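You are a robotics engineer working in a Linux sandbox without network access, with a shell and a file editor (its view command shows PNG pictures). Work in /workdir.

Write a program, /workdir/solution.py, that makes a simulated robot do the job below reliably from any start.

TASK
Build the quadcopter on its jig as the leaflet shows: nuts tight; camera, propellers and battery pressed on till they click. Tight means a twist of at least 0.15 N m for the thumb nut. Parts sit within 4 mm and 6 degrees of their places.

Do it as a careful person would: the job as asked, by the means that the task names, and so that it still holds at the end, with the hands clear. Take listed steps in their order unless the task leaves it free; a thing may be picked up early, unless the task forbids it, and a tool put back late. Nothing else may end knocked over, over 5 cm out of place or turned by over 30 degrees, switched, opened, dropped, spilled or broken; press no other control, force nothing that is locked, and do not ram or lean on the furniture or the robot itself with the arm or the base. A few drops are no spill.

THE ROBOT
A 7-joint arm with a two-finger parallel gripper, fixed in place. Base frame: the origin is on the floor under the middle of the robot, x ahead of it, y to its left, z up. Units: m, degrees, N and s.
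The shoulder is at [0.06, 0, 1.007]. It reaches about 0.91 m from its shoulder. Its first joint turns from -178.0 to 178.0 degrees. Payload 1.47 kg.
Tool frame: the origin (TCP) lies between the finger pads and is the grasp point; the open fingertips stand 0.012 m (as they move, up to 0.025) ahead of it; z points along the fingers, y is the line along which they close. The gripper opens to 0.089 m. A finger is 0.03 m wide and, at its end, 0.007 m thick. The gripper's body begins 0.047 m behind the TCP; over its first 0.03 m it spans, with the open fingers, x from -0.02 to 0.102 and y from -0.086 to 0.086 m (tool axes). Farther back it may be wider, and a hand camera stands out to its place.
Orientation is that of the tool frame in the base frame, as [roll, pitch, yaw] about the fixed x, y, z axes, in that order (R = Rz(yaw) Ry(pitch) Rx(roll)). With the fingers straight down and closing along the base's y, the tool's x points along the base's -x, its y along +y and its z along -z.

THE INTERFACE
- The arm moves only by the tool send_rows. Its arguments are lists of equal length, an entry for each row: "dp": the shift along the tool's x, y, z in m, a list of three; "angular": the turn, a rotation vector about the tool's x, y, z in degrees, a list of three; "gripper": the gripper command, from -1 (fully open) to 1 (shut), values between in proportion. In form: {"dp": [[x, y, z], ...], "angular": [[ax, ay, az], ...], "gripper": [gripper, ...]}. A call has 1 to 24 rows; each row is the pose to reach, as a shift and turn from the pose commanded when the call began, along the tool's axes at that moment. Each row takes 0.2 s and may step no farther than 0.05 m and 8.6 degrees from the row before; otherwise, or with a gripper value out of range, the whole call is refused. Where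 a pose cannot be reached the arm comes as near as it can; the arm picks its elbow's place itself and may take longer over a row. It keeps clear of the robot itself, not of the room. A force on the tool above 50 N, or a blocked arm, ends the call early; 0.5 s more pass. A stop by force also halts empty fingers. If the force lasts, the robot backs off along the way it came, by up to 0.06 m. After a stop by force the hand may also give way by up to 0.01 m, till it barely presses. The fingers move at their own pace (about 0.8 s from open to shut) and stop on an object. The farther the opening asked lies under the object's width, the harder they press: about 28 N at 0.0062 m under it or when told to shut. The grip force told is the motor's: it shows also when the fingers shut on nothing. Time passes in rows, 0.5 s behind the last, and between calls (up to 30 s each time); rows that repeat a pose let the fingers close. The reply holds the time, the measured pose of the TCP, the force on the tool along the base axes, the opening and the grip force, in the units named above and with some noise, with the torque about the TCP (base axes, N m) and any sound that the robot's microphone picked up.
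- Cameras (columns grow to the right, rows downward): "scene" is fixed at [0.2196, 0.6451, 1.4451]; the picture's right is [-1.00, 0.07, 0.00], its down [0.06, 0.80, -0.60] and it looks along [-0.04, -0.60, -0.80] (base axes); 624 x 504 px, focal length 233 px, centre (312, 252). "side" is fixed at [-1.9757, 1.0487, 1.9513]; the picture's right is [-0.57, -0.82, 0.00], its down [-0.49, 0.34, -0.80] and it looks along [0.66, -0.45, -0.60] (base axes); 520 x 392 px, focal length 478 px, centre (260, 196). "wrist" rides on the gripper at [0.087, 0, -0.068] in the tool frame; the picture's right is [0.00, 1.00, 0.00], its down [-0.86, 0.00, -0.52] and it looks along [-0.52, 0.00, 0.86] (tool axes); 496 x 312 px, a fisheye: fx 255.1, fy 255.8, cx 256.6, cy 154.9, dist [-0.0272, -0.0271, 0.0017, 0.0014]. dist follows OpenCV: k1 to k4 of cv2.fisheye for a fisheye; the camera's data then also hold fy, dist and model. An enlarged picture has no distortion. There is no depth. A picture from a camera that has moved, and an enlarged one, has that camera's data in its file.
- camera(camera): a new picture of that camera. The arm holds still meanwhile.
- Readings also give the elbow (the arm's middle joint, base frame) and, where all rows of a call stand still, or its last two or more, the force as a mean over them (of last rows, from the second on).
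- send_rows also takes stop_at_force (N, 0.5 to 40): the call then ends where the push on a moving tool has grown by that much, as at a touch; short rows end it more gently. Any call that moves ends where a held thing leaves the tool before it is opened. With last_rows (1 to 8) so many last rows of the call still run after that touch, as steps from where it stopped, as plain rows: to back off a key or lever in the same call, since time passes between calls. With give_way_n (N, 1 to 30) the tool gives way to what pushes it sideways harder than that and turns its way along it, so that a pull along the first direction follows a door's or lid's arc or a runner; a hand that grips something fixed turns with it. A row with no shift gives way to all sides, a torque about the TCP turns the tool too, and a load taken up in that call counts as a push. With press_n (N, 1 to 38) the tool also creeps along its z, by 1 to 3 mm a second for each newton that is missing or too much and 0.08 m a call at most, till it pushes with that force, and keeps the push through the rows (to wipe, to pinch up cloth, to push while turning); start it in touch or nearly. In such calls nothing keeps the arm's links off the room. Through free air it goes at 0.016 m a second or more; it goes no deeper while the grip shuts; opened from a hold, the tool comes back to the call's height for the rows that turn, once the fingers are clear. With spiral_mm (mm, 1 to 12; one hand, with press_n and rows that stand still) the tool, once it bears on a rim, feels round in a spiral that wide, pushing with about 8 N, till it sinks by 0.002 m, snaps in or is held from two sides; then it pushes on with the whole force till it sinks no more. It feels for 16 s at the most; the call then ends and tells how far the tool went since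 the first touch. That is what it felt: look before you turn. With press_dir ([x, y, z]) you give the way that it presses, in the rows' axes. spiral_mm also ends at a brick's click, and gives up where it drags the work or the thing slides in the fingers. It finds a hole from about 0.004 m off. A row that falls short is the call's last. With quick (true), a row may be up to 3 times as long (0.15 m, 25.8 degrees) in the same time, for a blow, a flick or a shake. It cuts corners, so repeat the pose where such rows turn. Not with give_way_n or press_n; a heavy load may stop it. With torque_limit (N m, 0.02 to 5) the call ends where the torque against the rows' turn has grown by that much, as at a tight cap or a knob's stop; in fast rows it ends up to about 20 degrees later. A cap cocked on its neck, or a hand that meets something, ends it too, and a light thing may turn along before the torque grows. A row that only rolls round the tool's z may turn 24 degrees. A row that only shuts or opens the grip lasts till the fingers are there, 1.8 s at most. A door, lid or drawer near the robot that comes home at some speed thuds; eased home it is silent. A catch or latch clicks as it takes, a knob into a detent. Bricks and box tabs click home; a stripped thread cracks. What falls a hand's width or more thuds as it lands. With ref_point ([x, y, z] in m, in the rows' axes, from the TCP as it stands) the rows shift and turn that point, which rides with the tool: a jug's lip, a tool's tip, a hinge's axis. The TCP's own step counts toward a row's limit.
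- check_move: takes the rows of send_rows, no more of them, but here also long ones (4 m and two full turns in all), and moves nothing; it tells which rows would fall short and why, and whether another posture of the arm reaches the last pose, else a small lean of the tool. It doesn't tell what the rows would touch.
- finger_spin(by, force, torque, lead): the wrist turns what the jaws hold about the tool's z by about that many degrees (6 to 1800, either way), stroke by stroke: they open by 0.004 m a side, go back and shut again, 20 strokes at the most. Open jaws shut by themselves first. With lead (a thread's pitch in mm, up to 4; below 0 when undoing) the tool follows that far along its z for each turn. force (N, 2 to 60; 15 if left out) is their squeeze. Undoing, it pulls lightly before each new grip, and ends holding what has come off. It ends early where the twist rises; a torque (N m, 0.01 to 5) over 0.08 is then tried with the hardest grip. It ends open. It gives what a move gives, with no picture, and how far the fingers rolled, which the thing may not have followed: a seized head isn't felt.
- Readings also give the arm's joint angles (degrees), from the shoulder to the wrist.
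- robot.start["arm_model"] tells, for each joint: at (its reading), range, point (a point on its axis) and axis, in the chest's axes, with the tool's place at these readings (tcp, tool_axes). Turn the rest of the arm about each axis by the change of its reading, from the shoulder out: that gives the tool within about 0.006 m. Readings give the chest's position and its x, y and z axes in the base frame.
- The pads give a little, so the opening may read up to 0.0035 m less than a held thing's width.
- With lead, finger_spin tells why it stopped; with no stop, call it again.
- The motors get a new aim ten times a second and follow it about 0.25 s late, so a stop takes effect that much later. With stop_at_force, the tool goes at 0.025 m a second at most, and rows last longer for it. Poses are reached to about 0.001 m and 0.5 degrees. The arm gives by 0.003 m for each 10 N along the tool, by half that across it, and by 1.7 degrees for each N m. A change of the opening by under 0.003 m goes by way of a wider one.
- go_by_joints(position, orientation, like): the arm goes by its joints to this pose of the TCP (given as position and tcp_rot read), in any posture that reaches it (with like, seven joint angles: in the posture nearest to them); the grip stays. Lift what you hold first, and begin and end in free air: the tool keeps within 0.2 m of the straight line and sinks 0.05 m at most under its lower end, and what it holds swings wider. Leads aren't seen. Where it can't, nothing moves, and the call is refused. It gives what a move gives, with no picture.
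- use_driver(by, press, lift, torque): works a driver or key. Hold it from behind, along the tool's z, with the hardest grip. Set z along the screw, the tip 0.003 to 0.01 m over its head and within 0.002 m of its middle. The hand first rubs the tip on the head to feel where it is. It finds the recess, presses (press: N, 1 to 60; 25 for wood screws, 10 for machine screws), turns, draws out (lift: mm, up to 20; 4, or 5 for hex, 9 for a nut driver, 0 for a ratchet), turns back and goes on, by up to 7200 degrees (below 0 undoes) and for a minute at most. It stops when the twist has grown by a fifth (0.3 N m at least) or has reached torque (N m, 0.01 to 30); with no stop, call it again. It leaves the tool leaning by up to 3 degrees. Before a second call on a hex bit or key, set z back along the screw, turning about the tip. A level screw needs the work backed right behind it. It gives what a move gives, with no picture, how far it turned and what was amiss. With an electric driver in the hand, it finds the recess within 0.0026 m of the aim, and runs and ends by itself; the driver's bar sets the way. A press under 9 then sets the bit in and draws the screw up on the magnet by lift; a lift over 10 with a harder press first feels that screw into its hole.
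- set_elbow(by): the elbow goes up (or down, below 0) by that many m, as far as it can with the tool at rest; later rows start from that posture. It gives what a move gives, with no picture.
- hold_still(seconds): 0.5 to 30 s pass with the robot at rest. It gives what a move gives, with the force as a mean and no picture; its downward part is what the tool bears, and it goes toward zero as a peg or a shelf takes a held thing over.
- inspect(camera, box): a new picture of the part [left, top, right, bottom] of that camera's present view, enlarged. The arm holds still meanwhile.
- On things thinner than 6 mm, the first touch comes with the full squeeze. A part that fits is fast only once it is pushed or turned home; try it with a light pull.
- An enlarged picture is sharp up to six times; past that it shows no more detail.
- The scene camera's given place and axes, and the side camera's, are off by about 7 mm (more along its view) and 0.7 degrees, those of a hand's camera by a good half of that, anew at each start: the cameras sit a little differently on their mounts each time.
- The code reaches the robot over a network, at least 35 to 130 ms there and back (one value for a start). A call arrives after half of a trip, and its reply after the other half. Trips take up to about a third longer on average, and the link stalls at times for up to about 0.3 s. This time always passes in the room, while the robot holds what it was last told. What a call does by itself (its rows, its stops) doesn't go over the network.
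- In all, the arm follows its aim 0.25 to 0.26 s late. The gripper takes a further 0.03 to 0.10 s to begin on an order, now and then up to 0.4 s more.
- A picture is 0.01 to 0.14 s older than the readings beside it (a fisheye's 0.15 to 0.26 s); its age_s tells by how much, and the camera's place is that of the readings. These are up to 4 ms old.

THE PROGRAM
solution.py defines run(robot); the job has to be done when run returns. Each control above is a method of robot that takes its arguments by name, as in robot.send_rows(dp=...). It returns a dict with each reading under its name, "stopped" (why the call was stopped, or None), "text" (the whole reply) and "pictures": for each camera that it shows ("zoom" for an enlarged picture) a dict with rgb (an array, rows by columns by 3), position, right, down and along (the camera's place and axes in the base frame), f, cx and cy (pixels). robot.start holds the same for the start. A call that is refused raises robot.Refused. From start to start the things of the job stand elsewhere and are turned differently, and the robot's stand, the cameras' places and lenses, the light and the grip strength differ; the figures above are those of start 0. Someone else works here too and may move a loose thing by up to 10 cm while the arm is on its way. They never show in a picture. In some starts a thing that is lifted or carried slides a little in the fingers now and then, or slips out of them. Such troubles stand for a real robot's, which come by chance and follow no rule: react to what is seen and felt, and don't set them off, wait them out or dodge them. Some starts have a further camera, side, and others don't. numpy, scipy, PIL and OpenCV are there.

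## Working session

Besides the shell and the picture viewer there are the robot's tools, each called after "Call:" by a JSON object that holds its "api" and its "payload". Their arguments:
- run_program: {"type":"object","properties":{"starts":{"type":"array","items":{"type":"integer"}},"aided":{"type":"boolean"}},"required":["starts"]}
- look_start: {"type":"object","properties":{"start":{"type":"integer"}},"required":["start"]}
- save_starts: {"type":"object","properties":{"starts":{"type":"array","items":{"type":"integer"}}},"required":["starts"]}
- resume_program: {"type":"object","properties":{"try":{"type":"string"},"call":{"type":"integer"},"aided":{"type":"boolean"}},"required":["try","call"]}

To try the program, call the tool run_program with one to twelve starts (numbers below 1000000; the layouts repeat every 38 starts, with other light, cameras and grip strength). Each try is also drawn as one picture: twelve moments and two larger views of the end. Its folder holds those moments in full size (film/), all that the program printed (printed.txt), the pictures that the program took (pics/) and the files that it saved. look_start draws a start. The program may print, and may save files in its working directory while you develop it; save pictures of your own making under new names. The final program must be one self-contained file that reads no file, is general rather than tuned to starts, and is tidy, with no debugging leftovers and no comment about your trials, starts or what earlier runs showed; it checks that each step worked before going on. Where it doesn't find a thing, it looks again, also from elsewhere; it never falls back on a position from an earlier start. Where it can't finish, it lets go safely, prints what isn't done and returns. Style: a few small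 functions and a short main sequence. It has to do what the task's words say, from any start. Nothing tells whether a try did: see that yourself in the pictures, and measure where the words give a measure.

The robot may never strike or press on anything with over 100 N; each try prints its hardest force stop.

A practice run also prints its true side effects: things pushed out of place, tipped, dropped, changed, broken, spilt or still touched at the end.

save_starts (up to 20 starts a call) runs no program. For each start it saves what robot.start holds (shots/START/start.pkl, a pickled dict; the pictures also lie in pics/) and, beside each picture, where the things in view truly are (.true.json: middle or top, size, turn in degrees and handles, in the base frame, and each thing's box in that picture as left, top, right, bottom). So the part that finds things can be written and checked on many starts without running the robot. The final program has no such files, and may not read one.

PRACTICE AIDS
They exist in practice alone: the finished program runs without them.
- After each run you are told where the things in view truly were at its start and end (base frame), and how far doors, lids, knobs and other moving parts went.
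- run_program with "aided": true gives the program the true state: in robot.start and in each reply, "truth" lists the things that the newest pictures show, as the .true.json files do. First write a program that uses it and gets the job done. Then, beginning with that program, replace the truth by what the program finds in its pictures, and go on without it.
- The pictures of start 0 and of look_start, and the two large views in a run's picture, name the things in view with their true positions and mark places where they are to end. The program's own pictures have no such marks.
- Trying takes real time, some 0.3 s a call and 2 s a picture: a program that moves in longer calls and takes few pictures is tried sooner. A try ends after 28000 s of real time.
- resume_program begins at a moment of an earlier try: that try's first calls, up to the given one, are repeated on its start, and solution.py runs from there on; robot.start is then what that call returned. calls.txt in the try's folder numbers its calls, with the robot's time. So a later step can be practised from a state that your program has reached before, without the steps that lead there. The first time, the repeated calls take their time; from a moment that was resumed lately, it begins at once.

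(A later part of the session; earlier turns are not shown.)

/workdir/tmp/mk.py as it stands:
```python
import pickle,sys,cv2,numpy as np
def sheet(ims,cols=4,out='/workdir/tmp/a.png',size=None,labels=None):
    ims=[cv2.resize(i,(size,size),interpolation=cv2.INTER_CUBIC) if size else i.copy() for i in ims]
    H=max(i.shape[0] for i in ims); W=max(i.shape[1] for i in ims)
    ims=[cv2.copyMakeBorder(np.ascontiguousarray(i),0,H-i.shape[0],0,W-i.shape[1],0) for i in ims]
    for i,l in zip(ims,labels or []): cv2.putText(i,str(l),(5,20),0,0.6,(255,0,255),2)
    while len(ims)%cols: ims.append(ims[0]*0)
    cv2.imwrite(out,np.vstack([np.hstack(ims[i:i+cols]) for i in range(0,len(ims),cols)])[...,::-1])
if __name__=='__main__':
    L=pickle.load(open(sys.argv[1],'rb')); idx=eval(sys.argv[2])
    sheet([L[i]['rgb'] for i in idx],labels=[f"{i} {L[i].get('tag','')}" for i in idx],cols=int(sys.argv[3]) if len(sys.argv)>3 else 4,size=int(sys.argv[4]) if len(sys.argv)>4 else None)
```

Call:
{"api": "run_program", "payload": {"starts": [0,1,2,3,4,5,6,7,8,9,10,11], "aided": true}}

```text
start 0: the program ran to its end; ended at 174 s after 95 calls; force stops 0; side effects: none; picture: runs/008_start0/film.png
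truly, at the start (base frame, m): bottom plate middle [0.621, 0.249, 0.779], turned -45.0 degrees; red motor arm middle [0.331, 0.684, 0.758], turned -147.0 degrees; yellow motor arm middle [0.399, 0.577, 0.757], turned 122.0 degrees; yellow motor arm middle [0.073, 0.479, 0.764], turned 81.0 degrees; red motor arm middle [0.282, 0.272, 0.756], turned -110.0 degrees; spacer sleeve middle [0.447, 0.225, 0.76], turned 67.0 degrees; spacer sleeve middle [0.766, 0.074, 0.752], turned -107.0 degrees; clamp plate middle [0.682, 0.188, 0.766], turned -45.0 degrees; speed controller board middle [0.534, 0.165, 0.756], turned -45.0 degrees; flight controller board middle [0.581, 0.11, 0.756], turned -45.0 degrees; top plate middle [0.738, 0.132, 0.759], turned -45.0 degrees; red propeller middle [0.321, 0.235, 0.746], turned -10.0 degrees; yellow propeller middle [0.412, 0.635, 0.746], turned -125.0 degrees; yellow propeller middle [0.261, 0.579, 0.75], turned -46.0 degrees; red propeller middle [0.072, 0.448, 0.744], turned 142.0 degrees; thumb nut middle [0.403, 0.34, 0.754], turned 148.0 degrees
truly, at the end (base frame, m): bottom plate middle [0.621, 0.249, 0.779], turned -45.0 degrees; red motor arm middle [0.331, 0.684, 0.758], turned -147.0 degrees; yellow motor arm middle [0.399, 0.577, 0.757], turned 122.0 degrees; yellow motor arm middle [0.073, 0.479, 0.764], turned 81.0 degrees; red motor arm middle [0.282, 0.272, 0.756], turned -110.0 degrees; spacer sleeve middle [0.766, 0.074, 0.752], turned -107.0 degrees; clamp plate middle [0.682, 0.188, 0.766], turned -45.0 degrees; speed controller board middle [0.534, 0.165, 0.756], turned -45.0 degrees; flight controller board middle [0.581, 0.11, 0.756], turned -45.0 degrees; top plate middle [0.738, 0.132, 0.759],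 turned -45.0 degrees; red propeller middle [0.321, 0.235, 0.746], turned -10.0 degrees; yellow propeller middle [0.412, 0.635, 0.746], turned -125.0 degrees; yellow propeller middle [0.261, 0.579, 0.75], turned -46.0 degrees; red propeller middle [0.072, 0.448, 0.744], turned 142.0 degrees; thumb nut middle [0.403, 0.34, 0.754], turned 148.0 degrees; thumb nut middle [0.594, -0.095, 0.746], turned -89.0 degrees
solution.py:388: RuntimeWarning: invalid value encountered in arccos
  cost=np.abs(r-(posture(arm.T)[2] if roll is None else roll))/6+np.linalg.norm(T[:,:3,3]-arm.T[:3,3],axis=1)/45+np.abs(np.degrees(np.arccos(-ray[:,2]))-slant)+np.maximum(st-600,0)/10

start 1: the program ran to its end; ended at 166 s after 92 calls; force stops 0; side effects: none; picture: runs/008_start1/film.png
truly, at the start (base frame, m): bottom plate middle [0.613, 0.29, 0.779], turned -46.0 degrees; red motor arm middle [0.355, 0.476, 0.762], turned 114.0 degrees; yellow motor arm middle [0.374, 0.57, 0.761], turned -60.0 degrees; yellow motor arm middle [0.249, 0.384, 0.752], turned -9.0 degrees; red motor arm middle [0.326, 0.672, 0.759], turned 23.0 degrees; spacer sleeve middle [0.363, 0.257, 0.752], turned 117.0 degrees; spacer sleeve middle [0.285, 0.309, 0.752], turned -104.0 degrees; clamp plate middle [0.532, 0.421, 0.755], turned 40.0 degrees; speed controller board middle [0.525, 0.207, 0.756], turned -46.0 degrees; flight controller board middle [0.571, 0.151, 0.756], turned -46.0 degrees; top plate middle [0.729, 0.171, 0.759], turned -46.0 degrees; red propeller middle [0.121, 0.635, 0.746], turned 141.0 degrees; yellow propeller middle [0.464, 0.45, 0.753], turned 140.0 degrees; yellow propeller middle [0.399, 0.452, 0.752], turned -38.0 degrees; red propeller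 middle [0.002, 0.506, 0.744], turned 136.0 degrees; thumb nut middle [0.351, 0.362, 0.754], turned -102.0 degrees
truly, at the end (base frame, m): bottom plate middle [0.613, 0.29, 0.779], turned -46.0 degrees; red motor arm middle [0.355, 0.476, 0.762], turned 114.0 degrees; yellow motor arm middle [0.374, 0.57, 0.761], turned -60.0 degrees; yellow motor arm middle [0.249, 0.384, 0.752], turned -9.0 degrees; red motor arm middle [0.326, 0.672, 0.759], turned 23.0 degrees; spacer sleeve middle [0.363, 0.257, 0.752], turned 117.0 degrees; spacer sleeve middle [0.285, 0.309, 0.752], turned -104.0 degrees; clamp plate middle [0.532, 0.421, 0.755], turned 40.0 degrees; speed controller board middle [0.525, 0.207, 0.756], turned -46.0 degrees; flight controller board middle [0.571, 0.151, 0.756], turned -46.0 degrees; top plate middle [0.729, 0.171, 0.759], turned -46.0 degrees; red propeller middle [0.121, 0.635, 0.746], turned 141.0 degrees; yellow propeller middle [0.464, 0.45, 0.753], turned 140.0 degrees; yellow propeller middle [0.399, 0.452, 0.752], turned -38.0 degrees; red propeller middle [0.002, 0.506, 0.744], turned 136.0 degrees; thumb nut middle [0.351, 0.362, 0.754], turned -102.0 degrees
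solution.py:388: RuntimeWarning: invalid value encountered in arccos
  cost=np.abs(r-(posture(arm.T)[2] if roll is None else roll))/6+np.linalg.norm(T[:,:3,3]-arm.T[:3,3],axis=1)/45+np.abs(np.degrees(np.arccos(-ray[:,2]))-slant)+np.maximum(st-600,0)/10

start 2: the program ran to its end; ended at 144 s after 93 calls; force stops 0; side effects: none; picture: runs/008_start2/film.png
truly, at the start (base frame, m): bottom plate middle [0.625, 0.362, 0.768], turned 50.0 degrees; red motor arm middle [0.237, 0.667, 0.76], turned -146.0 degrees; yellow motor arm middle [0.299, 0.576, 0.761], turned 140.0 degrees; yellow motor arm middle [0.329, 0.213, 0.755], turned -27.0 degrees; red motor arm middle [0.168, 0.506, 0.766], turned 173.0 degrees; spacer sleeve middle [0.231, 0.289, 0.752], turned 40.0 degrees; spacer sleeve middle [0.627, 0.124, 0.758], turned 12.0 degrees; clamp plate middle [0.673, 0.246, 0.761], turned 139.0 degrees; speed controller board middle [0.532, 0.171, 0.756], turned -45.0 degrees; flight controller board middle [0.578, 0.115, 0.756], turned -45.0 degrees; top plate middle [0.736, 0.136, 0.759], turned -45.0 degrees; red propeller middle [0.447, 0.491, 0.746], turned -166.0 degrees; yellow propeller middle [0.336, 0.356, 0.746], turned 19.0 degrees; yellow propeller middle [0.157, 0.482, 0.751], turned 40.0 degrees; red propeller middle [0.344, 0.703, 0.744], turned -52.0 degrees; thumb nut middle [0.465, 0.275, 0.754], turned 57.0 degrees
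truly, at the end (base frame, m): bottom plate middle [0.625, 0.362, 0.768], turned 50.0 degrees; red motor arm middle [0.237, 0.667, 0.76], turned -146.0 degrees; yellow motor arm middle [0.299, 0.576, 0.761], turned 140.0 degrees; yellow motor arm middle [0.329, 0.213, 0.755], turned -27.0 degrees; red motor arm middle [0.168, 0.506, 0.766], turned 173.0 degrees; spacer sleeve middle [0.231, 0.289, 0.752], turned 40.0 degrees; spacer sleeve middle [0.627, 0.124, 0.758], turned 12.0 degrees; clamp plate middle [0.673, 0.246, 0.761], turned 139.0 degrees; speed controller board middle [0.532, 0.171, 0.756], turned -45.0 degrees; flight controller board middle [0.578, 0.115, 0.756], turned -45.0 degrees; top plate middle [0.736, 0.136, 0.759], turned -45.0 degrees; red propeller middle [0.447, 0.491, 0.746], turned -166.0 degrees; yellow propeller middle [0.336, 0.356, 0.746], turned 19.0 degrees; yellow propeller middle [0.157, 0.482, 0.751], turned 40.0 degrees; red propeller middle [0.344, 0.703, 0.744], turned -52.0 degrees; thumb nut middle [0.465, 0.275, 0.754], turned 57.0 degrees
solution.py:388: RuntimeWarning: invalid value encountered in arccos
  cost=np.abs(r-(posture(arm.T)[2] if roll is None else roll))/6+np.linalg.norm(T[:,:3,3]-arm.T[:3,3],axis=1)/45+np.abs(np.degrees(np.arccos(-ray[:,2]))-slant)+np.maximum(st-600,0)/10

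start 3: the program did not end by itself; ended at 118 s after 81 calls; force stops 0; side effects: none; picture: runs/008_start3/film.png
truly, at the start (base frame, m): bottom plate middle [0.534, 0.281, 0.776], turned 147.0 degrees; red motor arm middle [0.189, 0.249, 0.755], turned 149.0 degrees; yellow motor arm middle [0.3, 0.455, 0.766], turned -164.0 degrees; yellow motor arm middle [0.233, 0.689, 0.758], turned 169.0 degrees; red motor arm middle [0.184, 0.484, 0.761], turned -120.0 degrees; spacer sleeve middle [0.578, 0.059, 0.758], turned -6.0 degrees; spacer sleeve middle [0.598, 0.197, 0.758], turned -82.0 degrees; clamp plate middle [0.709, 0.247, 0.751], turned 47.0 degrees; speed controller board middle [0.464, 0.165, 0.756], turned -45.0 degrees; flight controller board middle [0.51, 0.11, 0.756], turned -45.0 degrees; top plate middle [0.668, 0.132, 0.759], turned -45.0 degrees; red propeller middle [0.478, 0.453, 0.744], turned 143.0 degrees; yellow propeller middle [0.227, 0.665, 0.748], turned -36.0 degrees; yellow propeller middle [0.102, 0.593, 0.75], turned -105.0 degrees; red propeller middle [0.274, 0.43, 0.751], turned -66.0 degrees; thumb nut middle [0.342, 0.144, 0.746], turned 39.0 degrees
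truly, at the end (base frame, m): bottom plate middle [0.534, 0.281, 0.776], turned 147.0 degrees; red motor arm middle [0.189, 0.249, 0.755], turned 149.0 degrees; yellow motor arm middle [0.3, 0.455, 0.766], turned -164.0 degrees; yellow motor arm middle [0.233, 0.689, 0.758], turned 169.0 degrees; red motor arm middle [0.184, 0.484, 0.761], turned -120.0 degrees; spacer sleeve middle [0.578, 0.059, 0.758], turned -6.0 degrees; spacer sleeve middle [0.598, 0.197, 0.758], turned -82.0 degrees; clamp plate middle [0.709, 0.247, 0.751], turned 47.0 degrees; speed controller board middle [0.464, 0.165, 0.756], turned -45.0 degrees; flight controller board middle [0.51, 0.11, 0.756], turned -45.0 degrees; top plate middle [0.668, 0.132, 0.759], turned -45.0 degrees; red propeller middle [0.478, 0.453, 0.744], turned 143.0 degrees; yellow propeller middle [0.227, 0.665, 0.748], turned -36.0 degrees; yellow propeller middle [0.102, 0.593, 0.75], turned -105.0 degrees; red propeller middle [0.274, 0.43, 0.751], turned -66.0 degrees; thumb nut middle [0.342, 0.144, 0.746], turned 39.0 degrees
solution.py:388: RuntimeWarning: invalid value encountered in arccos
  cost=np.abs(r-(posture(arm.T)[2] if roll is None else roll))/6+np.linalg.norm(T[:,:3,3]-arm.T[:3,3],axis=1)/45+np.abs(np.degrees(np.arccos(-ray[:,2]))-slant)+np.maximum(st-600,0)/10

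start 4: the program ran to its end; ended at 163 s after 92 calls; force stops 0; side effects: none; picture: runs/008_start4/film.png
truly, at the start (base frame, m): bottom plate middle [0.603, -0.261, 0.769], turned 4.0 degrees; red motor arm middle [0.275, 0.172, 0.758], turned 96.0 degrees; yellow motor arm middle [0.46, -0.033, 0.763], turned -83.0 degrees; yellow motor arm middle [0.452, 0.196, 0.761], turned -47.0 degrees; red motor arm middle [0.565, 0.059, 0.76], turned -83.0 degrees; spacer sleeve middle [0.538, -0.328, 0.758], turned -173.0 degrees; spacer sleeve middle [0.272, -0.099, 0.752], turned 112.0 degrees; clamp plate middle [0.598, -0.414, 0.76], turned 101.0 degrees; speed controller board middle [0.402, -0.312, 0.756], turned -91.0 degrees; flight controller board middle [0.395, -0.384, 0.756], turned -91.0 degrees; top plate middle [0.521, -0.481, 0.759], turned -91.0 degrees; red propeller middle [0.315, -0.16, 0.744], turned -101.0 degrees; yellow propeller middle [0.692, 0.177, 0.744], turned 67.0 degrees; yellow propeller middle [0.42, -0.217, 0.752], turned -43.0 degrees; red propeller middle [0.524, 0.203, 0.75], turned -85.0 degrees; thumb nut middle [0.419, -0.521, 0.752], turned -109.0 degrees
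truly, at the end (base frame, m): bottom plate middle [0.603, -0.261, 0.769], turned 4.0 degrees; red motor arm middle [0.275, 0.172, 0.758], turned 96.0 degrees; yellow motor arm middle [0.46, -0.033, 0.763], turned -83.0 degrees; yellow motor arm middle [0.452, 0.196, 0.761], turned -47.0 degrees; red motor arm middle [0.565, 0.059, 0.76], turned -83.0 degrees; spacer sleeve middle [0.538, -0.328, 0.758], turned -173.0 degrees; spacer sleeve middle [0.272, -0.099, 0.752], turned 112.0 degrees; clamp plate middle [0.598, -0.414, 0.76], turned 101.0 degrees; speed controller board middle [0.402, -0.312, 0.756], turned -91.0 degrees; flight controller board middle [0.395, -0.384, 0.756], turned -91.0 degrees; top plate middle [0.521, -0.481, 0.759], turned -91.0 degrees; red propeller middle [0.315, -0.16, 0.744], turned -101.0 degrees; yellow propeller middle [0.692, 0.177, 0.744], turned 67.0 degrees; yellow propeller middle [0.42, -0.217, 0.752], turned -43.0 degrees; red propeller middle [0.524, 0.203, 0.75], turned -85.0 degrees; thumb nut middle [0.419, -0.521, 0.752], turned -109.0 degrees
solution.py:388: RuntimeWarning: invalid value encountered in arccos
  cost=np.abs(r-(posture(arm.T)[2] if roll is None else roll))/6+np.linalg.norm(T[:,:3,3]-arm.T[:3,3],axis=1)/45+np.abs(np.degrees(np.arccos(-ray[:,2]))-slant)+np.maximum(st-600,0)/10

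start 5: the program ran to its end; ended at 173 s after 92 calls; force stops 0; side effects: none; picture: runs/008_start5/film.png
truly, at the start (base frame, m): bottom plate middle [0.636, 0.341, 0.769], turned 58.0 degrees; red motor arm middle [0.224, 0.336, 0.761], turned -111.0 degrees; yellow motor arm middle [0.461, 0.477, 0.755], turned 165.0 degrees; yellow motor arm middle [0.359, 0.535, 0.762], turned -110.0 degrees; red motor arm middle [0.582, 0.208, 0.763], turned 169.0 degrees; spacer sleeve middle [0.362, 0.217, 0.752], turned -140.0 degrees; spacer sleeve middle [0.427, 0.139, 0.752], turned 108.0 degrees; clamp plate middle [0.739, 0.101, 0.766], turned -17.0 degrees; speed controller board middle [0.605, 0.094, 0.756], turned -45.0 degrees; flight controller board middle [0.651, 0.039, 0.756], turned -45.0 degrees; top plate middle [0.809, 0.061, 0.759], turned -45.0 degrees; red propeller middle [0.48, 0.368, 0.749], turned 146.0 degrees; yellow propeller middle [0.218, 0.515, 0.746], turned 52.0 degrees; yellow propeller middle [0.546, 0.448, 0.744], turned 47.0 degrees; red propeller middle [0.321, 0.519, 0.753], turned -40.0 degrees; thumb nut middle [0.612, -0.091, 0.746], turned -103.0 degrees
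truly, at the end (base frame, m): bottom plate middle [0.636, 0.341, 0.769], turned 58.0 degrees; red motor arm middle [0.224, 0.336, 0.761], turned -111.0 degrees; yellow motor arm middle [0.461, 0.477, 0.755], turned 165.0 degrees; yellow motor arm middle [0.359, 0.535, 0.762], turned -110.0 degrees; red motor arm middle [0.582, 0.208, 0.763], turned 169.0 degrees; spacer sleeve middle [0.362, 0.217, 0.752], turned -140.0 degrees; spacer sleeve middle [0.427, 0.139, 0.752], turned 108.0 degrees; clamp plate middle [0.739, 0.101, 0.766], turned -17.0 degrees; speed controller board middle [0.605, 0.094, 0.756], turned -45.0 degrees; flight controller board middle [0.651, 0.039, 0.756], turned -45.0 degrees; top plate middle [0.809, 0.061, 0.759], turned -45.0 degrees; red propeller middle [0.48, 0.368, 0.749], turned 146.0 degrees; yellow propeller middle [0.218, 0.515, 0.746], turned 52.0 degrees; yellow propeller middle [0.546, 0.448, 0.744], turned 47.0 degrees; red propeller middle [0.321, 0.519, 0.753], turned -40.0 degrees; thumb nut middle [0.612, -0.091, 0.746], turned -103.0 degrees
solution.py:388: RuntimeWarning: invalid value encountered in arccos
  cost=np.abs(r-(posture(arm.T)[2] if roll is None else roll))/6+np.linalg.norm(T[:,:3,3]-arm.T[:3,3],axis=1)/45+np.abs(np.degrees(np.arccos(-ray[:,2]))-slant)+np.maximum(st-600,0)/10

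start 6: the program ran to its end; ended at 145 s after 93 calls; force stops 0; side effects: none; picture: runs/008_start6/film.png
truly, at the start (base frame, m): bottom plate middle [0.673, 0.242, 0.776], turned 126.0 degrees; red motor arm middle [0.432, 0.527, 0.76], turned 117.0 degrees; yellow motor arm middle [0.388, 0.657, 0.755], turned -178.0 degrees; yellow motor arm middle [0.134, 0.556, 0.762], turned -58.0 degrees; red motor arm middle [0.322, 0.265, 0.755], turned 96.0 degrees; spacer sleeve middle [0.543, 0.24, 0.746], turned -135.0 degrees; spacer sleeve middle [0.456, 0.245, 0.76], turned 152.0 degrees; clamp plate middle [0.592, 0.402, 0.751], turned -112.0 degrees; speed controller board middle [0.534, 0.165, 0.756], turned -45.0 degrees; flight controller board middle [0.581, 0.11, 0.756], turned -45.0 degrees; top plate middle [0.738, 0.132, 0.759], turned -45.0 degrees; red propeller middle [0.257, 0.728, 0.744], turned -142.0 degrees; yellow propeller middle [0.186, 0.381, 0.75], turned 56.0 degrees; yellow propeller middle [0.41, 0.382, 0.752], turned 84.0 degrees; red propeller middle [0.086, 0.436, 0.744], turned -70.0 degrees; thumb nut middle [0.496, 0.028, 0.746], turned 49.0 degrees
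truly, at the end (base frame, m): bottom plate middle [0.673, 0.242, 0.776], turned 126.0 degrees; red motor arm middle [0.432, 0.527, 0.76], turned 117.0 degrees; yellow motor arm middle [0.388, 0.657, 0.755], turned -178.0 degrees; yellow motor arm middle [0.134, 0.556, 0.762], turned -58.0 degrees; red motor arm middle [0.322, 0.265, 0.755], turned 96.0 degrees; spacer sleeve middle [0.543, 0.24, 0.746], turned -135.0 degrees; spacer sleeve middle [0.456, 0.245, 0.76], turned 152.0 degrees; clamp plate middle [0.592, 0.402, 0.751], turned -112.0 degrees; speed controller board middle [0.534, 0.165, 0.756], turned -45.0 degrees; flight controller board middle [0.581, 0.11, 0.756], turned -45.0 degrees; top plate middle [0.738, 0.132, 0.759], turned -45.0 degrees; red propeller middle [0.257, 0.728, 0.744], turned -142.0 degrees; yellow propeller middle [0.186, 0.381, 0.75], turned 56.0 degrees; yellow propeller middle [0.41, 0.382, 0.752], turned 84.0 degrees; red propeller middle [0.086, 0.436, 0.744], turned -70.0 degrees; thumb nut middle [0.496, 0.028, 0.746], turned 49.0 degrees
solution.py:388: RuntimeWarning: invalid value encountered in arccos
  cost=np.abs(r-(posture(arm.T)[2] if roll is None else roll))/6+np.linalg.norm(T[:,:3,3]-arm.T[:3,3],axis=1)/45+np.abs(np.degrees(np.arccos(-ray[:,2]))-slant)+np.maximum(st-600,0)/10

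start 7: the program ran to its end; ended at 169 s after 89 calls; force stops 0; side effects: none; picture: runs/008_start7/film.png
truly, at the start (base frame, m): bottom plate middle [0.621, 0.249, 0.779], turned -45.0 degrees; red motor arm middle [0.396, 0.533, 0.761], turned -84.0 degrees; yellow motor arm middle [0.183, 0.339, 0.755], turned 132.0 degrees; yellow motor arm middle [0.153, 0.603, 0.759], turned -70.0 degrees; red motor arm middle [0.582, 0.364, 0.755], turned 134.0 degrees; spacer sleeve middle [0.282, 0.282, 0.752], turned 20.0 degrees; spacer sleeve middle [0.472, 0.015, 0.752], turned -110.0 degrees; clamp plate middle [0.682, 0.188, 0.766], turned -45.0 degrees; speed controller board middle [0.534, 0.165, 0.756], turned -45.0 degrees; flight controller board middle [0.581, 0.11, 0.756], turned -45.0 degrees; top plate middle [0.738, 0.132, 0.759], turned -45.0 degrees; red propeller middle [0.127, 0.455, 0.75], turned 34.0 degrees; yellow propeller middle [0.359, 0.719, 0.744], turned -69.0 degrees; yellow propeller middle [0.355, 0.278, 0.747], turned -119.0 degrees; red propeller middle [0.286, 0.569, 0.75], turned 16.0 degrees; thumb nut middle [0.816, 0.343, 0.746], turned -49.0 degrees
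truly, at the end (base frame, m): bottom plate middle [0.621, 0.249, 0.779], turned -45.0 degrees; red motor arm middle [0.396, 0.533, 0.761], turned -84.0 degrees; yellow motor arm middle [0.183, 0.339, 0.755], turned 132.0 degrees; yellow motor arm middle [0.153, 0.603, 0.759], turned -70.0 degrees; red motor arm middle [0.582, 0.364, 0.755], turned 134.0 degrees; spacer sleeve middle [0.472, 0.015, 0.752], turned -110.0 degrees; clamp plate middle [0.682, 0.188, 0.766], turned -45.0 degrees; speed controller board middle [0.534, 0.165, 0.756], turned -45.0 degrees; flight controller board middle [0.581, 0.11, 0.756], turned -45.0 degrees; top plate middle [0.738, 0.132, 0.759], turned -45.0 degrees; red propeller middle [0.127, 0.455, 0.75], turned 34.0 degrees; yellow propeller middle [0.359, 0.719, 0.744], turned -69.0 degrees; yellow propeller middle [0.355, 0.278, 0.747], turned -119.0 degrees; red propeller middle [0.286, 0.569, 0.75], turned 16.0 degrees; thumb nut middle [0.816, 0.343, 0.746], turned -49.0 degrees; thumb nut middle [0.479, 0.057, 0.75], turned 42.0 degrees
solution.py:388: RuntimeWarning: invalid value encountered in arccos
  cost=np.abs(r-(posture(arm.T)[2] if roll is None else roll))/6+np.linalg.norm(T[:,:3,3]-arm.T[:3,3],axis=1)/45+np.abs(np.degrees(np.arccos(-ray[:,2]))-slant)+np.maximum(st-600,0)/10

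start 8: the program ran to its end; ended at 154 s after 93 calls; force stops 0; side effects: none; picture: runs/008_start8/film.png
truly, at the start (base frame, m): bottom plate middle [0.433, 0.471, 0.769], turned 33.0 degrees; red motor arm middle [0.036, 0.645, 0.755], turned -122.0 degrees; yellow motor arm middle [0.25, 0.288, 0.755], turned -46.0 degrees; yellow motor arm middle [0.228, 0.612, 0.761], turned 5.0 degrees; red motor arm middle [0.095, 0.544, 0.768], turned 71.0 degrees; spacer sleeve middle [0.612, 0.051, 0.752], turned -129.0 degrees; spacer sleeve middle [0.353, 0.083, 0.752], turned 26.0 degrees; clamp plate middle [0.597, 0.303, 0.76], turned 128.0 degrees; speed controller board middle [0.428, 0.2, 0.756], turned -45.0 degrees; flight controller board middle [0.474, 0.145, 0.756], turned -45.0 degrees; top plate middle [0.632, 0.167, 0.759], turned -45.0 degrees; red propeller middle [0.306, 0.414, 0.752], turned 126.0 degrees; yellow propeller middle [0.163, 0.662, 0.75], turned 66.0 degrees; yellow propeller middle [-0.021, 0.487, 0.745], turned 108.0 degrees; red propeller middle [0.344, 0.55, 0.746], turned -118.0 degrees; thumb nut middle [0.304, 0.184, 0.746], turned 147.0 degrees
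truly, at the end (base frame, m): bottom plate middle [0.433, 0.471, 0.769], turned 33.0 degrees; red motor arm middle [0.036, 0.645, 0.755], turned -122.0 degrees; yellow motor arm middle [0.25, 0.288, 0.755], turned -46.0 degrees; yellow motor arm middle [0.228, 0.612, 0.761], turned 5.0 degrees; red motor arm middle [0.095, 0.544, 0.768], turned 71.0 degrees; spacer sleeve middle [0.612, 0.051, 0.752], turned -129.0 degrees; spacer sleeve middle [0.353, 0.083, 0.752], turned 26.0 degrees; clamp plate middle [0.597, 0.303, 0.76], turned 128.0 degrees; speed controller board middle [0.428, 0.2, 0.756], turned -45.0 degrees; flight controller board middle [0.474, 0.145, 0.756], turned -45.0 degrees; top plate middle [0.632, 0.167, 0.759], turned -45.0 degrees; red propeller middle [0.306, 0.414, 0.752], turned 126.0 degrees; yellow propeller middle [0.163, 0.662, 0.75], turned 66.0 degrees; yellow propeller middle [-0.021, 0.487, 0.745], turned 108.0 degrees; red propeller middle [0.344, 0.55, 0.746], turned -118.0 degrees; thumb nut middle [0.304, 0.184, 0.746], turned 147.0 degrees
solution.py:388: RuntimeWarning: invalid value encountered in arccos
  cost=np.abs(r-(posture(arm.T)[2] if roll is None else roll))/6+np.linalg.norm(T[:,:3,3]-arm.T[:3,3],axis=1)/45+np.abs(np.degrees(np.arccos(-ray[:,2]))-slant)+np.maximum(st-600,0)/10

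start 9: the program ran to its end; ended at 157 s after 93 calls; force stops 0; side effects: none; picture: runs/008_start9/film.png
truly, at the start (base frame, m): bottom plate middle [0.65, 0.223, 0.779], turned -41.0 degrees; red motor arm middle [0.315, 0.692, 0.76], turned -42.0 degrees; yellow motor arm middle [0.367, 0.502, 0.761], turned 179.0 degrees; yellow motor arm middle [0.29, 0.322, 0.759], turned -91.0 degrees; red motor arm middle [0.097, 0.463, 0.766], turned -79.0 degrees; spacer sleeve middle [0.225, 0.29, 0.752], turned -41.0 degrees; spacer sleeve middle [0.366, 0.153, 0.752], turned 5.0 degrees; clamp plate middle [0.686, -0.045, 0.754], turned 149.0 degrees; speed controller board middle [0.545, 0.141, 0.756], turned -50.0 degrees; flight controller board middle [0.587, 0.081, 0.756], turned -50.0 degrees; top plate middle [0.746, 0.09, 0.759], turned -50.0 degrees; red propeller middle [0.417, 0.225, 0.752], turned 34.0 degrees; yellow propeller middle [0.223, 0.563, 0.751], turned 136.0 degrees; yellow propeller middle [0.285, 0.726, 0.745], turned 119.0 degrees; red propeller middle [0.235, 0.646, 0.75], turned 95.0 degrees; thumb nut middle [0.597, 0.314, 0.751], turned 51.0 degrees
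truly, at the end (base frame, m): bottom plate middle [0.65, 0.223, 0.779], turned -41.0 degrees; red motor arm middle [0.315, 0.692, 0.76], turned -42.0 degrees; yellow motor arm middle [0.367, 0.502, 0.761], turned 179.0 degrees; yellow motor arm middle [0.29, 0.322, 0.759], turned -91.0 degrees; red motor arm middle [0.097, 0.463, 0.766], turned -79.0 degrees; spacer sleeve middle [0.225, 0.29, 0.752], turned -41.0 degrees; spacer sleeve middle [0.366, 0.153, 0.752], turned 5.0 degrees; clamp plate middle [0.686, -0.045, 0.754], turned 149.0 degrees; speed controller board middle [0.545, 0.141, 0.756], turned -50.0 degrees; flight controller board middle [0.587, 0.081, 0.756], turned -50.0 degrees; top plate middle [0.746, 0.09, 0.759], turned -50.0 degrees; red propeller middle [0.417, 0.225, 0.752], turned 34.0 degrees; yellow propeller middle [0.223, 0.563, 0.751], turned 136.0 degrees; yellow propeller middle [0.285, 0.726, 0.745], turned 119.0 degrees; red propeller middle [0.235, 0.646, 0.75], turned 95.0 degrees; thumb nut middle [0.597, 0.314, 0.751], turned 51.0 degrees
solution.py:388: RuntimeWarning: invalid value encountered in arccos
  cost=np.abs(r-(posture(arm.T)[2] if roll is None else roll))/6+np.linalg.norm(T[:,:3,3]-arm.T[:3,3],axis=1)/45+np.abs(np.degrees(np.arccos(-ray[:,2]))-slant)+np.maximum(st-600,0)/10

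start 10: the program ran to its end; ended at 167 s after 93 calls; force stops 0; side effects: none; picture: runs/008_start10/film.png
truly, at the start (base frame, m): bottom plate middle [0.646, 0.203, 0.779], turned 22.0 degrees; red motor arm middle [0.182, 0.414, 0.768], turned -68.0 degrees; yellow motor arm middle [0.423, 0.518, 0.762], turned 58.0 degrees; yellow motor arm middle [0.13, 0.57, 0.76], turned 114.0 degrees; red motor arm middle [0.404, 0.224, 0.755], turned 139.0 degrees; spacer sleeve middle [0.461, 0.284, 0.76], turned 15.0 degrees; spacer sleeve middle [0.355, 0.187, 0.752], turned -179.0 degrees; clamp plate middle [0.52, 0.432, 0.756], turned -147.0 degrees; speed controller board middle [0.534, 0.165, 0.756], turned -45.0 degrees; flight controller board middle [0.581, 0.11, 0.756], turned -45.0 degrees; top plate middle [0.738, 0.132, 0.759], turned -45.0 degrees; red propeller middle [0.255, 0.278, 0.744], turned -15.0 degrees; yellow propeller middle [0.305, 0.338, 0.75], turned -51.0 degrees; yellow propeller middle [0.329, 0.595, 0.75], turned 140.0 degrees; red propeller middle [0.431, 0.692, 0.744], turned -13.0 degrees; thumb nut middle [0.813, 0.233, 0.746], turned 20.0 degrees
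truly, at the end (base frame, m): bottom plate middle [0.646, 0.203, 0.779], turned 22.0 degrees; red motor arm middle [0.182, 0.414, 0.768], turned -68.0 degrees; yellow motor arm middle [0.423, 0.518, 0.762], turned 58.0 degrees; yellow motor arm middle [0.13, 0.57, 0.76], turned 114.0 degrees; red motor arm middle [0.404, 0.224, 0.755], turned 139.0 degrees; clamp plate middle [0.52, 0.432, 0.756], turned -147.0 degrees; speed controller board middle [0.534, 0.165, 0.756], turned -45.0 degrees; flight controller board middle [0.581, 0.11, 0.756], turned -45.0 degrees; top plate middle [0.738, 0.132, 0.759], turned -45.0 degrees; red propeller middle [0.255, 0.278, 0.744], turned -15.0 degrees; yellow propeller middle [0.305, 0.338, 0.75], turned -51.0 degrees; yellow propeller middle [0.329, 0.595, 0.75], turned 140.0 degrees; red propeller middle [0.431, 0.692, 0.744], turned -13.0 degrees; thumb nut middle [0.813, 0.233, 0.746], turned 20.0 degrees; thumb nut middle [0.484, 0.026, 0.746], turned -51.0 degrees; nose camera middle [0.828, 0.111, 0.75], turned 143.0 degrees
solution.py:388: RuntimeWarning: invalid value encountered in arccos
  cost=np.abs(r-(posture(arm.T)[2] if roll is None else roll))/6+np.linalg.norm(T[:,:3,3]-arm.T[:3,3],axis=1)/45+np.abs(np.degrees(np.arccos(-ray[:,2]))-slant)+np.maximum(st-600,0)/10

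start 11: the program ran to its end; ended at 157 s after 85 calls; force stops 0; side effects: none; picture: runs/008_start11/film.png
truly, at the start (base frame, m): bottom plate middle [0.606, 0.238, 0.779], turned -46.0 degrees; red motor arm middle [0.228, 0.595, 0.761], turned 157.0 degrees; yellow motor arm middle [0.537, 0.423, 0.76], turned 90.0 degrees; yellow motor arm middle [0.513, 0.657, 0.755], turned 122.0 degrees; red motor arm middle [0.192, 0.414, 0.761], turned -85.0 degrees; spacer sleeve middle [0.331, 0.217, 0.752], turned -2.0 degrees; spacer sleeve middle [0.379, 0.326, 0.76], turned -102.0 degrees; clamp plate middle [0.666, 0.176, 0.766], turned -46.0 degrees; speed controller board middle [0.518, 0.155, 0.756], turned -46.0 degrees; flight controller board middle [0.564, 0.099, 0.756], turned -46.0 degrees; top plate middle [0.722, 0.119, 0.759], turned -46.0 degrees; red propeller middle [0.136, 0.444, 0.75], turned 31.0 degrees; yellow propeller middle [0.471, 0.447, 0.752], turned -9.0 degrees; yellow propeller middle [0.581, 0.353, 0.747], turned 5.0 degrees; red propeller middle [0.497, 0.731, 0.744], turned -131.0 degrees; thumb nut middle [0.715, 0.002, 0.746], turned 146.0 degrees
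truly, at the end (base frame, m): bottom plate middle [0.606, 0.238, 0.779], turned -46.0 degrees; red motor arm middle [0.228, 0.595, 0.761], turned 157.0 degrees; yellow motor arm middle [0.537, 0.423, 0.76], turned 90.0 degrees; yellow motor arm middle [0.513, 0.657, 0.755], turned 122.0 degrees; red motor arm middle [0.192, 0.414, 0.761], turned -85.0 degrees; spacer sleeve middle [0.331, 0.217, 0.752], turned -2.0 degrees; spacer sleeve middle [0.379, 0.326, 0.76], turned -102.0 degrees; clamp plate middle [0.666, 0.176, 0.766], turned -46.0 degrees; speed controller board middle [0.518, 0.155, 0.756], turned -46.0 degrees; flight controller board middle [0.564, 0.099, 0.756], turned -46.0 degrees; top plate middle [0.722, 0.119, 0.759], turned -46.0 degrees; red propeller middle [0.136, 0.444, 0.75], turned 31.0 degrees; yellow propeller middle [0.471, 0.447, 0.752], turned -9.0 degrees; yellow propeller middle [0.581, 0.353, 0.747], turned 5.0 degrees; red propeller middle [0.497, 0.731, 0.744], turned -131.0 degrees; thumb nut middle [0.715, 0.002, 0.746], turned 146.0 degrees
solution.py:388: RuntimeWarning: invalid value encountered in arccos
  cost=np.abs(r-(posture(arm.T)[2] if roll is None else roll))/6+np.linalg.norm(T[:,:3,3]-arm.T[:3,3],axis=1)/45+np.abs(np.degrees(np.arccos(-ray[:,2]))-slant)+np.maximum(st-600,0)/10
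```

```bash
cd /workdir; for s in 0 1 2 3 4 5; do tail -1 runs/008_start$s/out.txt; grep -c trouble runs/008_start$s/out.txt; done; cat runs/008_start3/printed.txt | tail -20; tail -5 runs/008_start3/out.txt; tail -5 runs/008_start3/calls.txt | cut -c1-300; head -40 runs/008_start0/out.txt; df -h /workdir; du -sh runs
```

```text
1797868712.5679166 1797869072.701688
0
1797868743.0995927 1797869094.0892901
0
1797868686.3337243 1797869025.4506354
0
0
1797868713.6733806 1797869065.5329278
0
1797868744.4596457 1797869100.2561524
0
solution.py:388: RuntimeWarning: invalid value encountered in arccos
  cost=np.abs(r-(posture(arm.T)[2] if roll is None else roll))/6+np.linalg.norm(T[:,:3,3]-arm.T[:3,3],axis=1)/45+np.abs(np.degrees(np.arccos(-ray[:,2]))-slant)+np.maximum(st-600,0)/10
77 111.8 s send_rows
78 111.8 s inspect
79 115.2 s send_rows
80 115.3 s inspect
81 117.8 s send_rows
None [-67.1, -84.7, 45.0, 115.2, 61.4, 126.7, 165.8]
time_s: 11.3
position: [0.3149, 0.2675, 1.057]
tcp_rot: [179.8, -0.2, 179.9]
ft_force: [0.0, -0.3, -0.3]
moment: [-0.03, 0.04, 0.03]
opening: 0.0891
grip_force: 0.2
joint angles: [44.0, -21.3, 1.9, 123.3, 1.0, 78.0, -134.4]
elbow: [0.0164, -0.0415, 1.3014]
chest position: [-0.0, 0.0, 1.0071]
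chest axes: [[1.0, 0.0, 0.0], [0.0, 1.0, 0.0], [0.0, 0.0, 1.0]]
wide [45. 36.  0. -3.] stretch 345 roll -10 [20.1, -38.8, 13.7, 138.9, 21.8, 44.7, -22.3] [ 0.7 -0.1  0. ] 17.0
jig [45. 20.  0. -3.] stretch 377 roll -7 [14.3, -6.1, 25.3, 132.1, 8.1, 34.0, -11.0] [-1.   0.2 -0.8] 19.7
jig [135.   4.   0.  -3.] stretch 456 roll -98 [13.4, 16.4, 28.3, 113.9, -4.5, 51.9, -91.6] [ 0.9  0.3 -0.2] 23.8
jig [195. -20.   0.  -3.] stretch 313 roll -127 [15.4, -11.0, 33.4, 146.6, -11.9, 26.6, -135.8] [-0.9 -0.3 -0. ] 27.0
jig [ 60. -12.   0.  -3.] stretch 536 roll -15 [24.6, 32.0, 23.2, 91.2, -15.8, 71.5, -7.6] [ 0.8 -0.3  1.1] 32.9
jig [ 0. 20.  0. -3.] stretch 377 roll 69 [32.2, 5.2, 13.8, 132.6, -30.0, 31.6, 70.2] [-1.1 -0.3 -0.8] 36.1
jig [255. -12.   0.  -3.] stretch 367 roll 128 [23.7, -5.6, 8.0, 134.4, 12.5, 43.0, 128.2] [ 0.7  0.5 -0. ] 40.6
survey [330.  20.   0.  -3.] stretch 566 roll 128 [64.6, 30.8, 41.3, 80.1, -33.8, 91.3, 138.3] [-0.5  0.4  1. ] 44.2
survey [330.  36.   0.  -3.] stretch 519 roll 132 [62.9, 21.9, 38.7, 96.0, -39.5, 94.2, 139.3] [-0.3 -0.1  2.1] 46.3
survey [315.  36.   0.  -3.] stretch 469 roll 133 [48.7, 9.2, 32.1, 110.4, -32.9, 86.5, 135.8] [ 0.1  0.4 -1.8] 48.5
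survey [300.  36.   0.  -3.] stretch 455 roll 130 [37.3, 5.6, 22.3, 113.9, -32.9, 82.6, 130.8] [ 2.1 -1.3  0.8] 50.8
survey [285.  36.   0.  -3.] stretch 489 roll 125 [27.6, 12.8, 12.7, 105.3, -35.7, 81.6, 126.8] [ 1.2 -0.1 -1. ] 53.0
survey [270.  36.   0.  -3.] stretch 570 roll 120 [19.8, 30.4, 4.1, 79.6, -34.5, 87.3, 120.8] [-1.4  3.9  0.7] 55.3
survey [330.  36.   0.  -3.] stretch 597 roll 75 [19.8, 40.0, 11.4, 70.0, -45.4, 57.7, 78.3] [-3.  -1.7  2.3] 58.8
survey [345.  36.   0.  -3.] stretch 527 roll 77 [23.7, 25.4, 15.7, 93.6, -48.7, 48.0, 80.7] [ 2.1 -0.3 -0.5] 61.0
survey [ 0. 36.  0. -3.] stretch 488 roll 78 [27.2, 17.9, 23.5, 105.2, -51.0, 44.4, 82.0] [-1.2 -1.5 -1.6] 63.3
survey [15. 36.  0. -3.] stretch 479 roll 75 [34.0, 17.3, 28.9, 106.5, -52.1, 43.4, 79.7] [ 1.8 -0.2  2. ] 65.5
survey [30. 36.  0. -3.] stretch 498 roll 70 [42.6, 22.5, 32.9, 101.6, -55.7, 43.2, 77.3] [-0.8  0.9 -0.1] 67.6
survey [30. 36.  0. -3.] stretch 578 roll 74 [63.1, 39.7, 31.9, 75.3, -59.0, 60.4, 82.1] [0.  0.3 0. ] 69.8
yellow motor arm [45. 20.  0. -3.] stretch 341 roll 79 [46.4, 4.2, 48.7, 140.0, -39.2, 29.7, 83.1] [-2.1 -1.2 -0.2] 72.9
yellow motor arm [345. -12. -17. -14.] stretch 362 roll 90 [40.7, 1.7, 47.2, 135.8, 16.1, 41.3, 90.6] [-0.2  0.9 -1.2] 76.2
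red propeller [45. 20.  0. -3.] stretch 311 roll 85 [38.1, 1.9, 56.1, 146.0, -40.7, 25.5, 85.2] [-0.1  0.2 -0.3] 79.5
red propeller [345. -12. -17. -14.] stretch 328 roll 88 [42.2, -2.9, 46.3, 143.0, 22.1, 37.8, 85.8] [0.7 0.1 0.1] 82.8
red motor arm [ 15.  28.   0. -14.] stretch 570 roll 87 [65.5, 47.3, 21.2, 78.3, -51.6, 55.5, 94.1] [ 0.2 -0.9 -1.2] 85.8
red motor arm [345.   4. -17.  -3.] stretch 611 roll 87 [54.7, 54.3, 27.9, 62.0, -28.2, 69.2, 97.3] [-0.   0.  -0.1] 88.5
yellow propeller [15. 20.  0. -3.] stretch 487 roll 84 [52.2, 31.8, 30.2, 104.6, -48.0, 47.7, 95.7] [-0.7 -0.4 -0.9] 91.0
yellow propeller [315. -12. -17. -14.] stretch 485 roll 106 [40.0, 29.2, 35.3, 106.4, -8.3, 44.1, 121.9] [-0.1  0.4  1.1] 94.2
yellow propeller [ 0. 20.  0. -3.] stretch 604 roll 80 [56.5, 54.3, 20.5, 64.6, -40.5, 61.1, 87.4] [ 0.3 -0.1 -1.8] 97.3
Filesystem      Size  Used Avail Use% Mounted on
/dev/vda        252G  2.2G   79G   3% /
724M	runs
```

```bash
cd /workdir && python3 tmp/mk.py runs/008_start1/log.pkl "range(0,20)" 5 390
```

```text
(no output)
```

View /workdir/tmp/a.png

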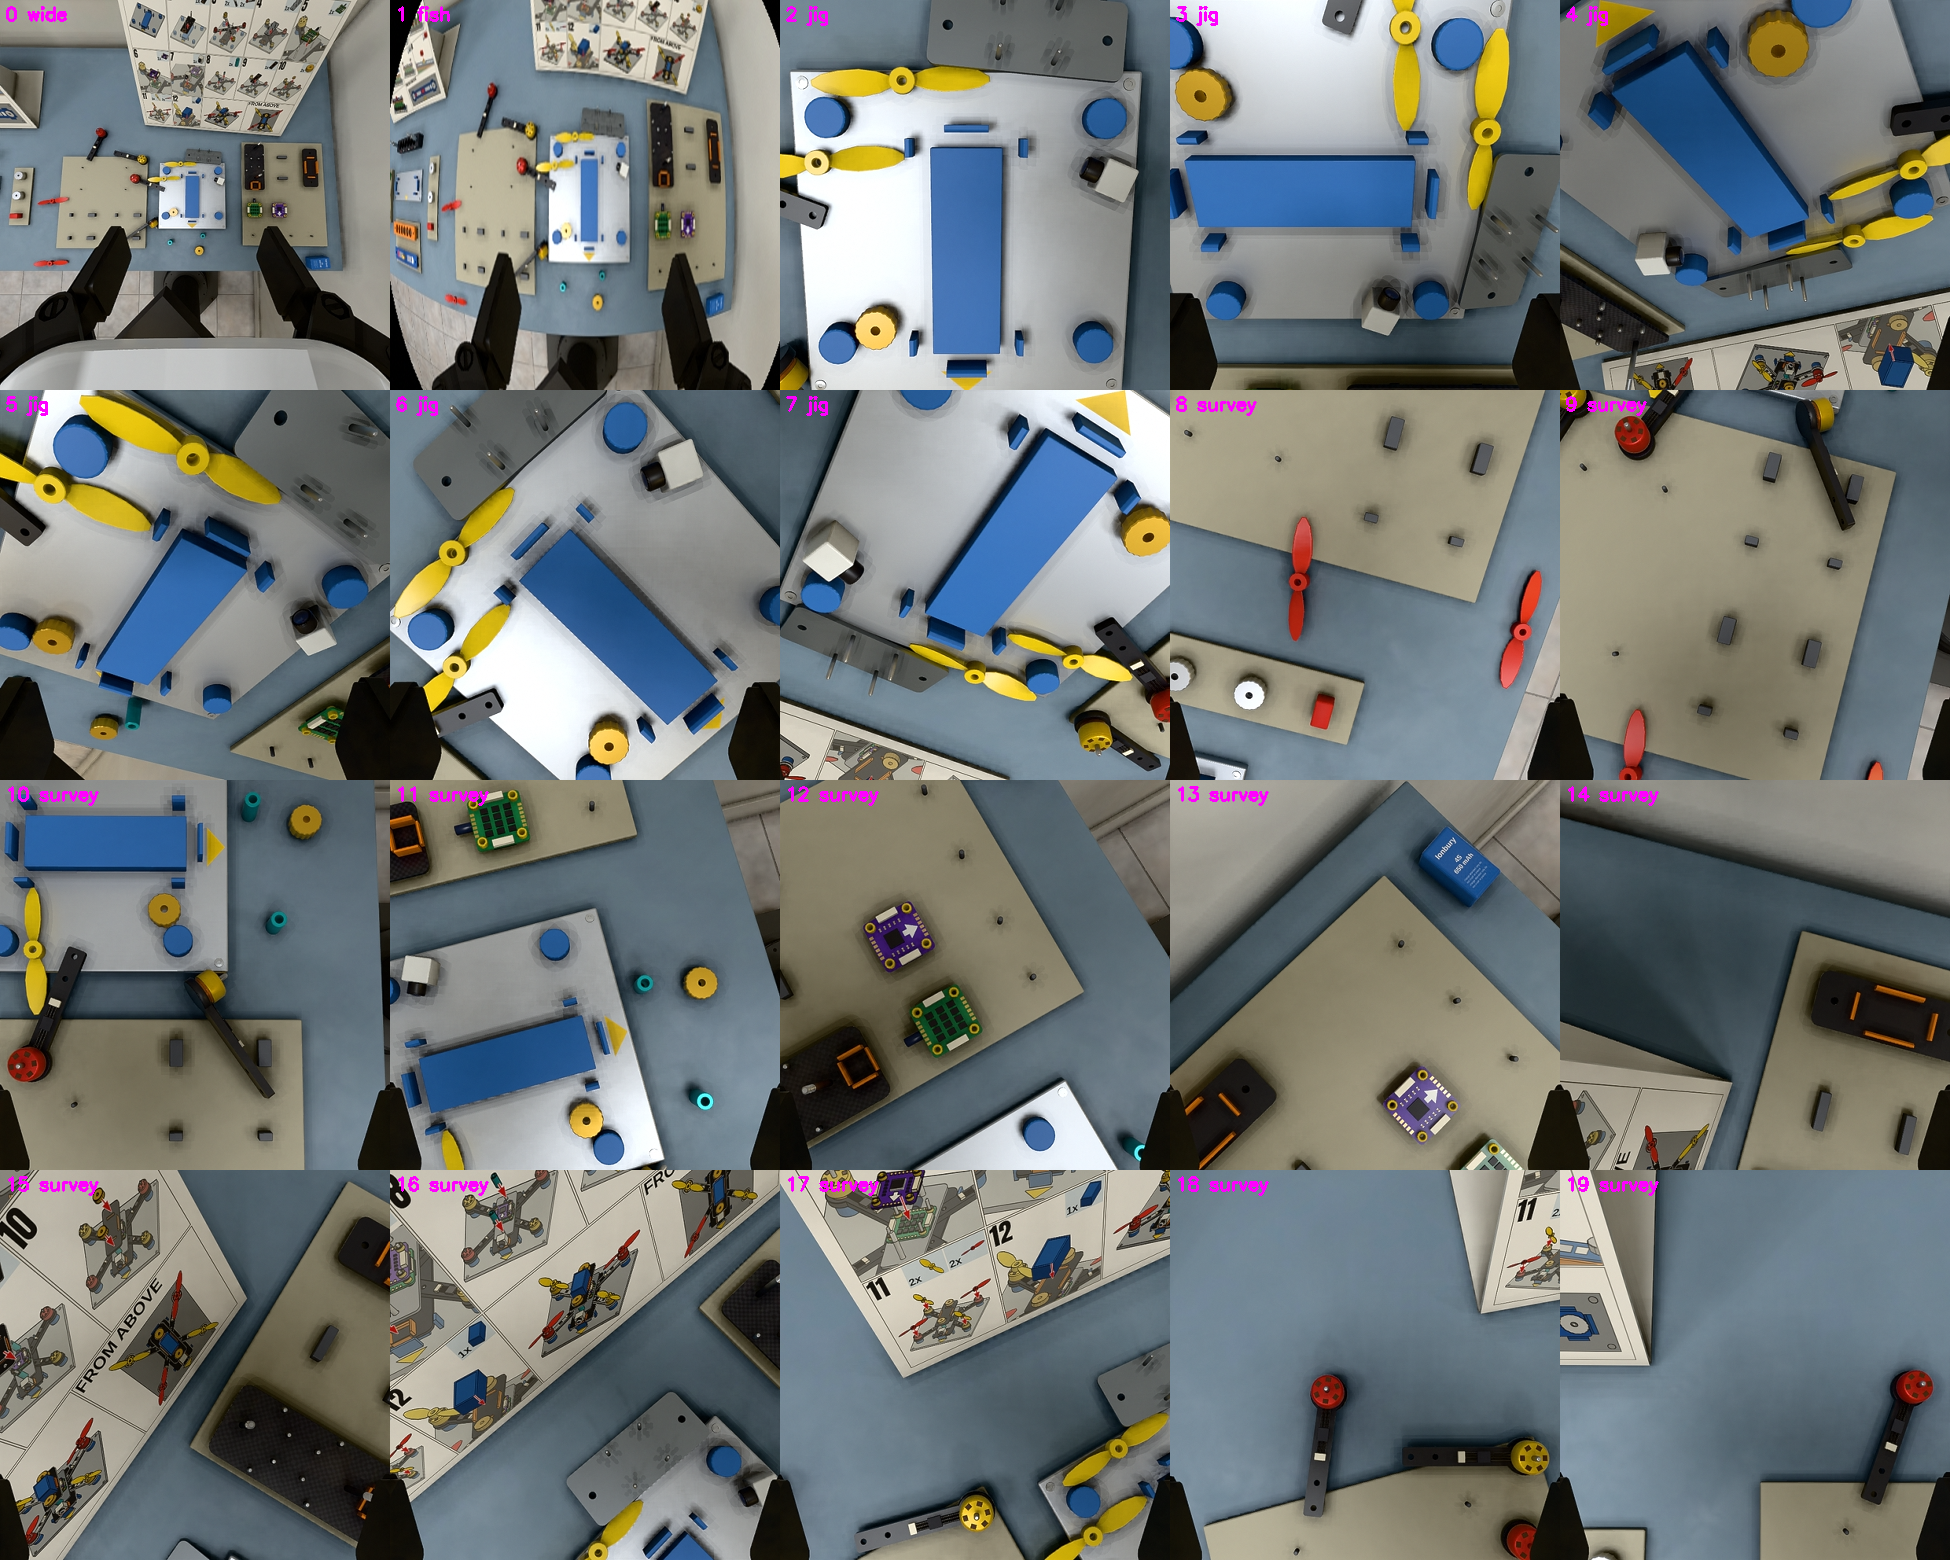

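```bash
cd /workdir && python3 tmp/mk.py runs/008_start1/log.pkl "range(20,40)" 5 390; cat /sys/fs/cgroup/memory.events 2>/dev/null; cat /sys/fs/cgroup/memory.max /sys/fs/cgroup/memory.peak 2>/dev/null; free -m; dmesg 2>/dev/null | tail -3
```

```text
               total        used        free      shared  buff/cache   available
Mem:            3987         405        3153          13         651        3581
Swap:              0           0           0
```

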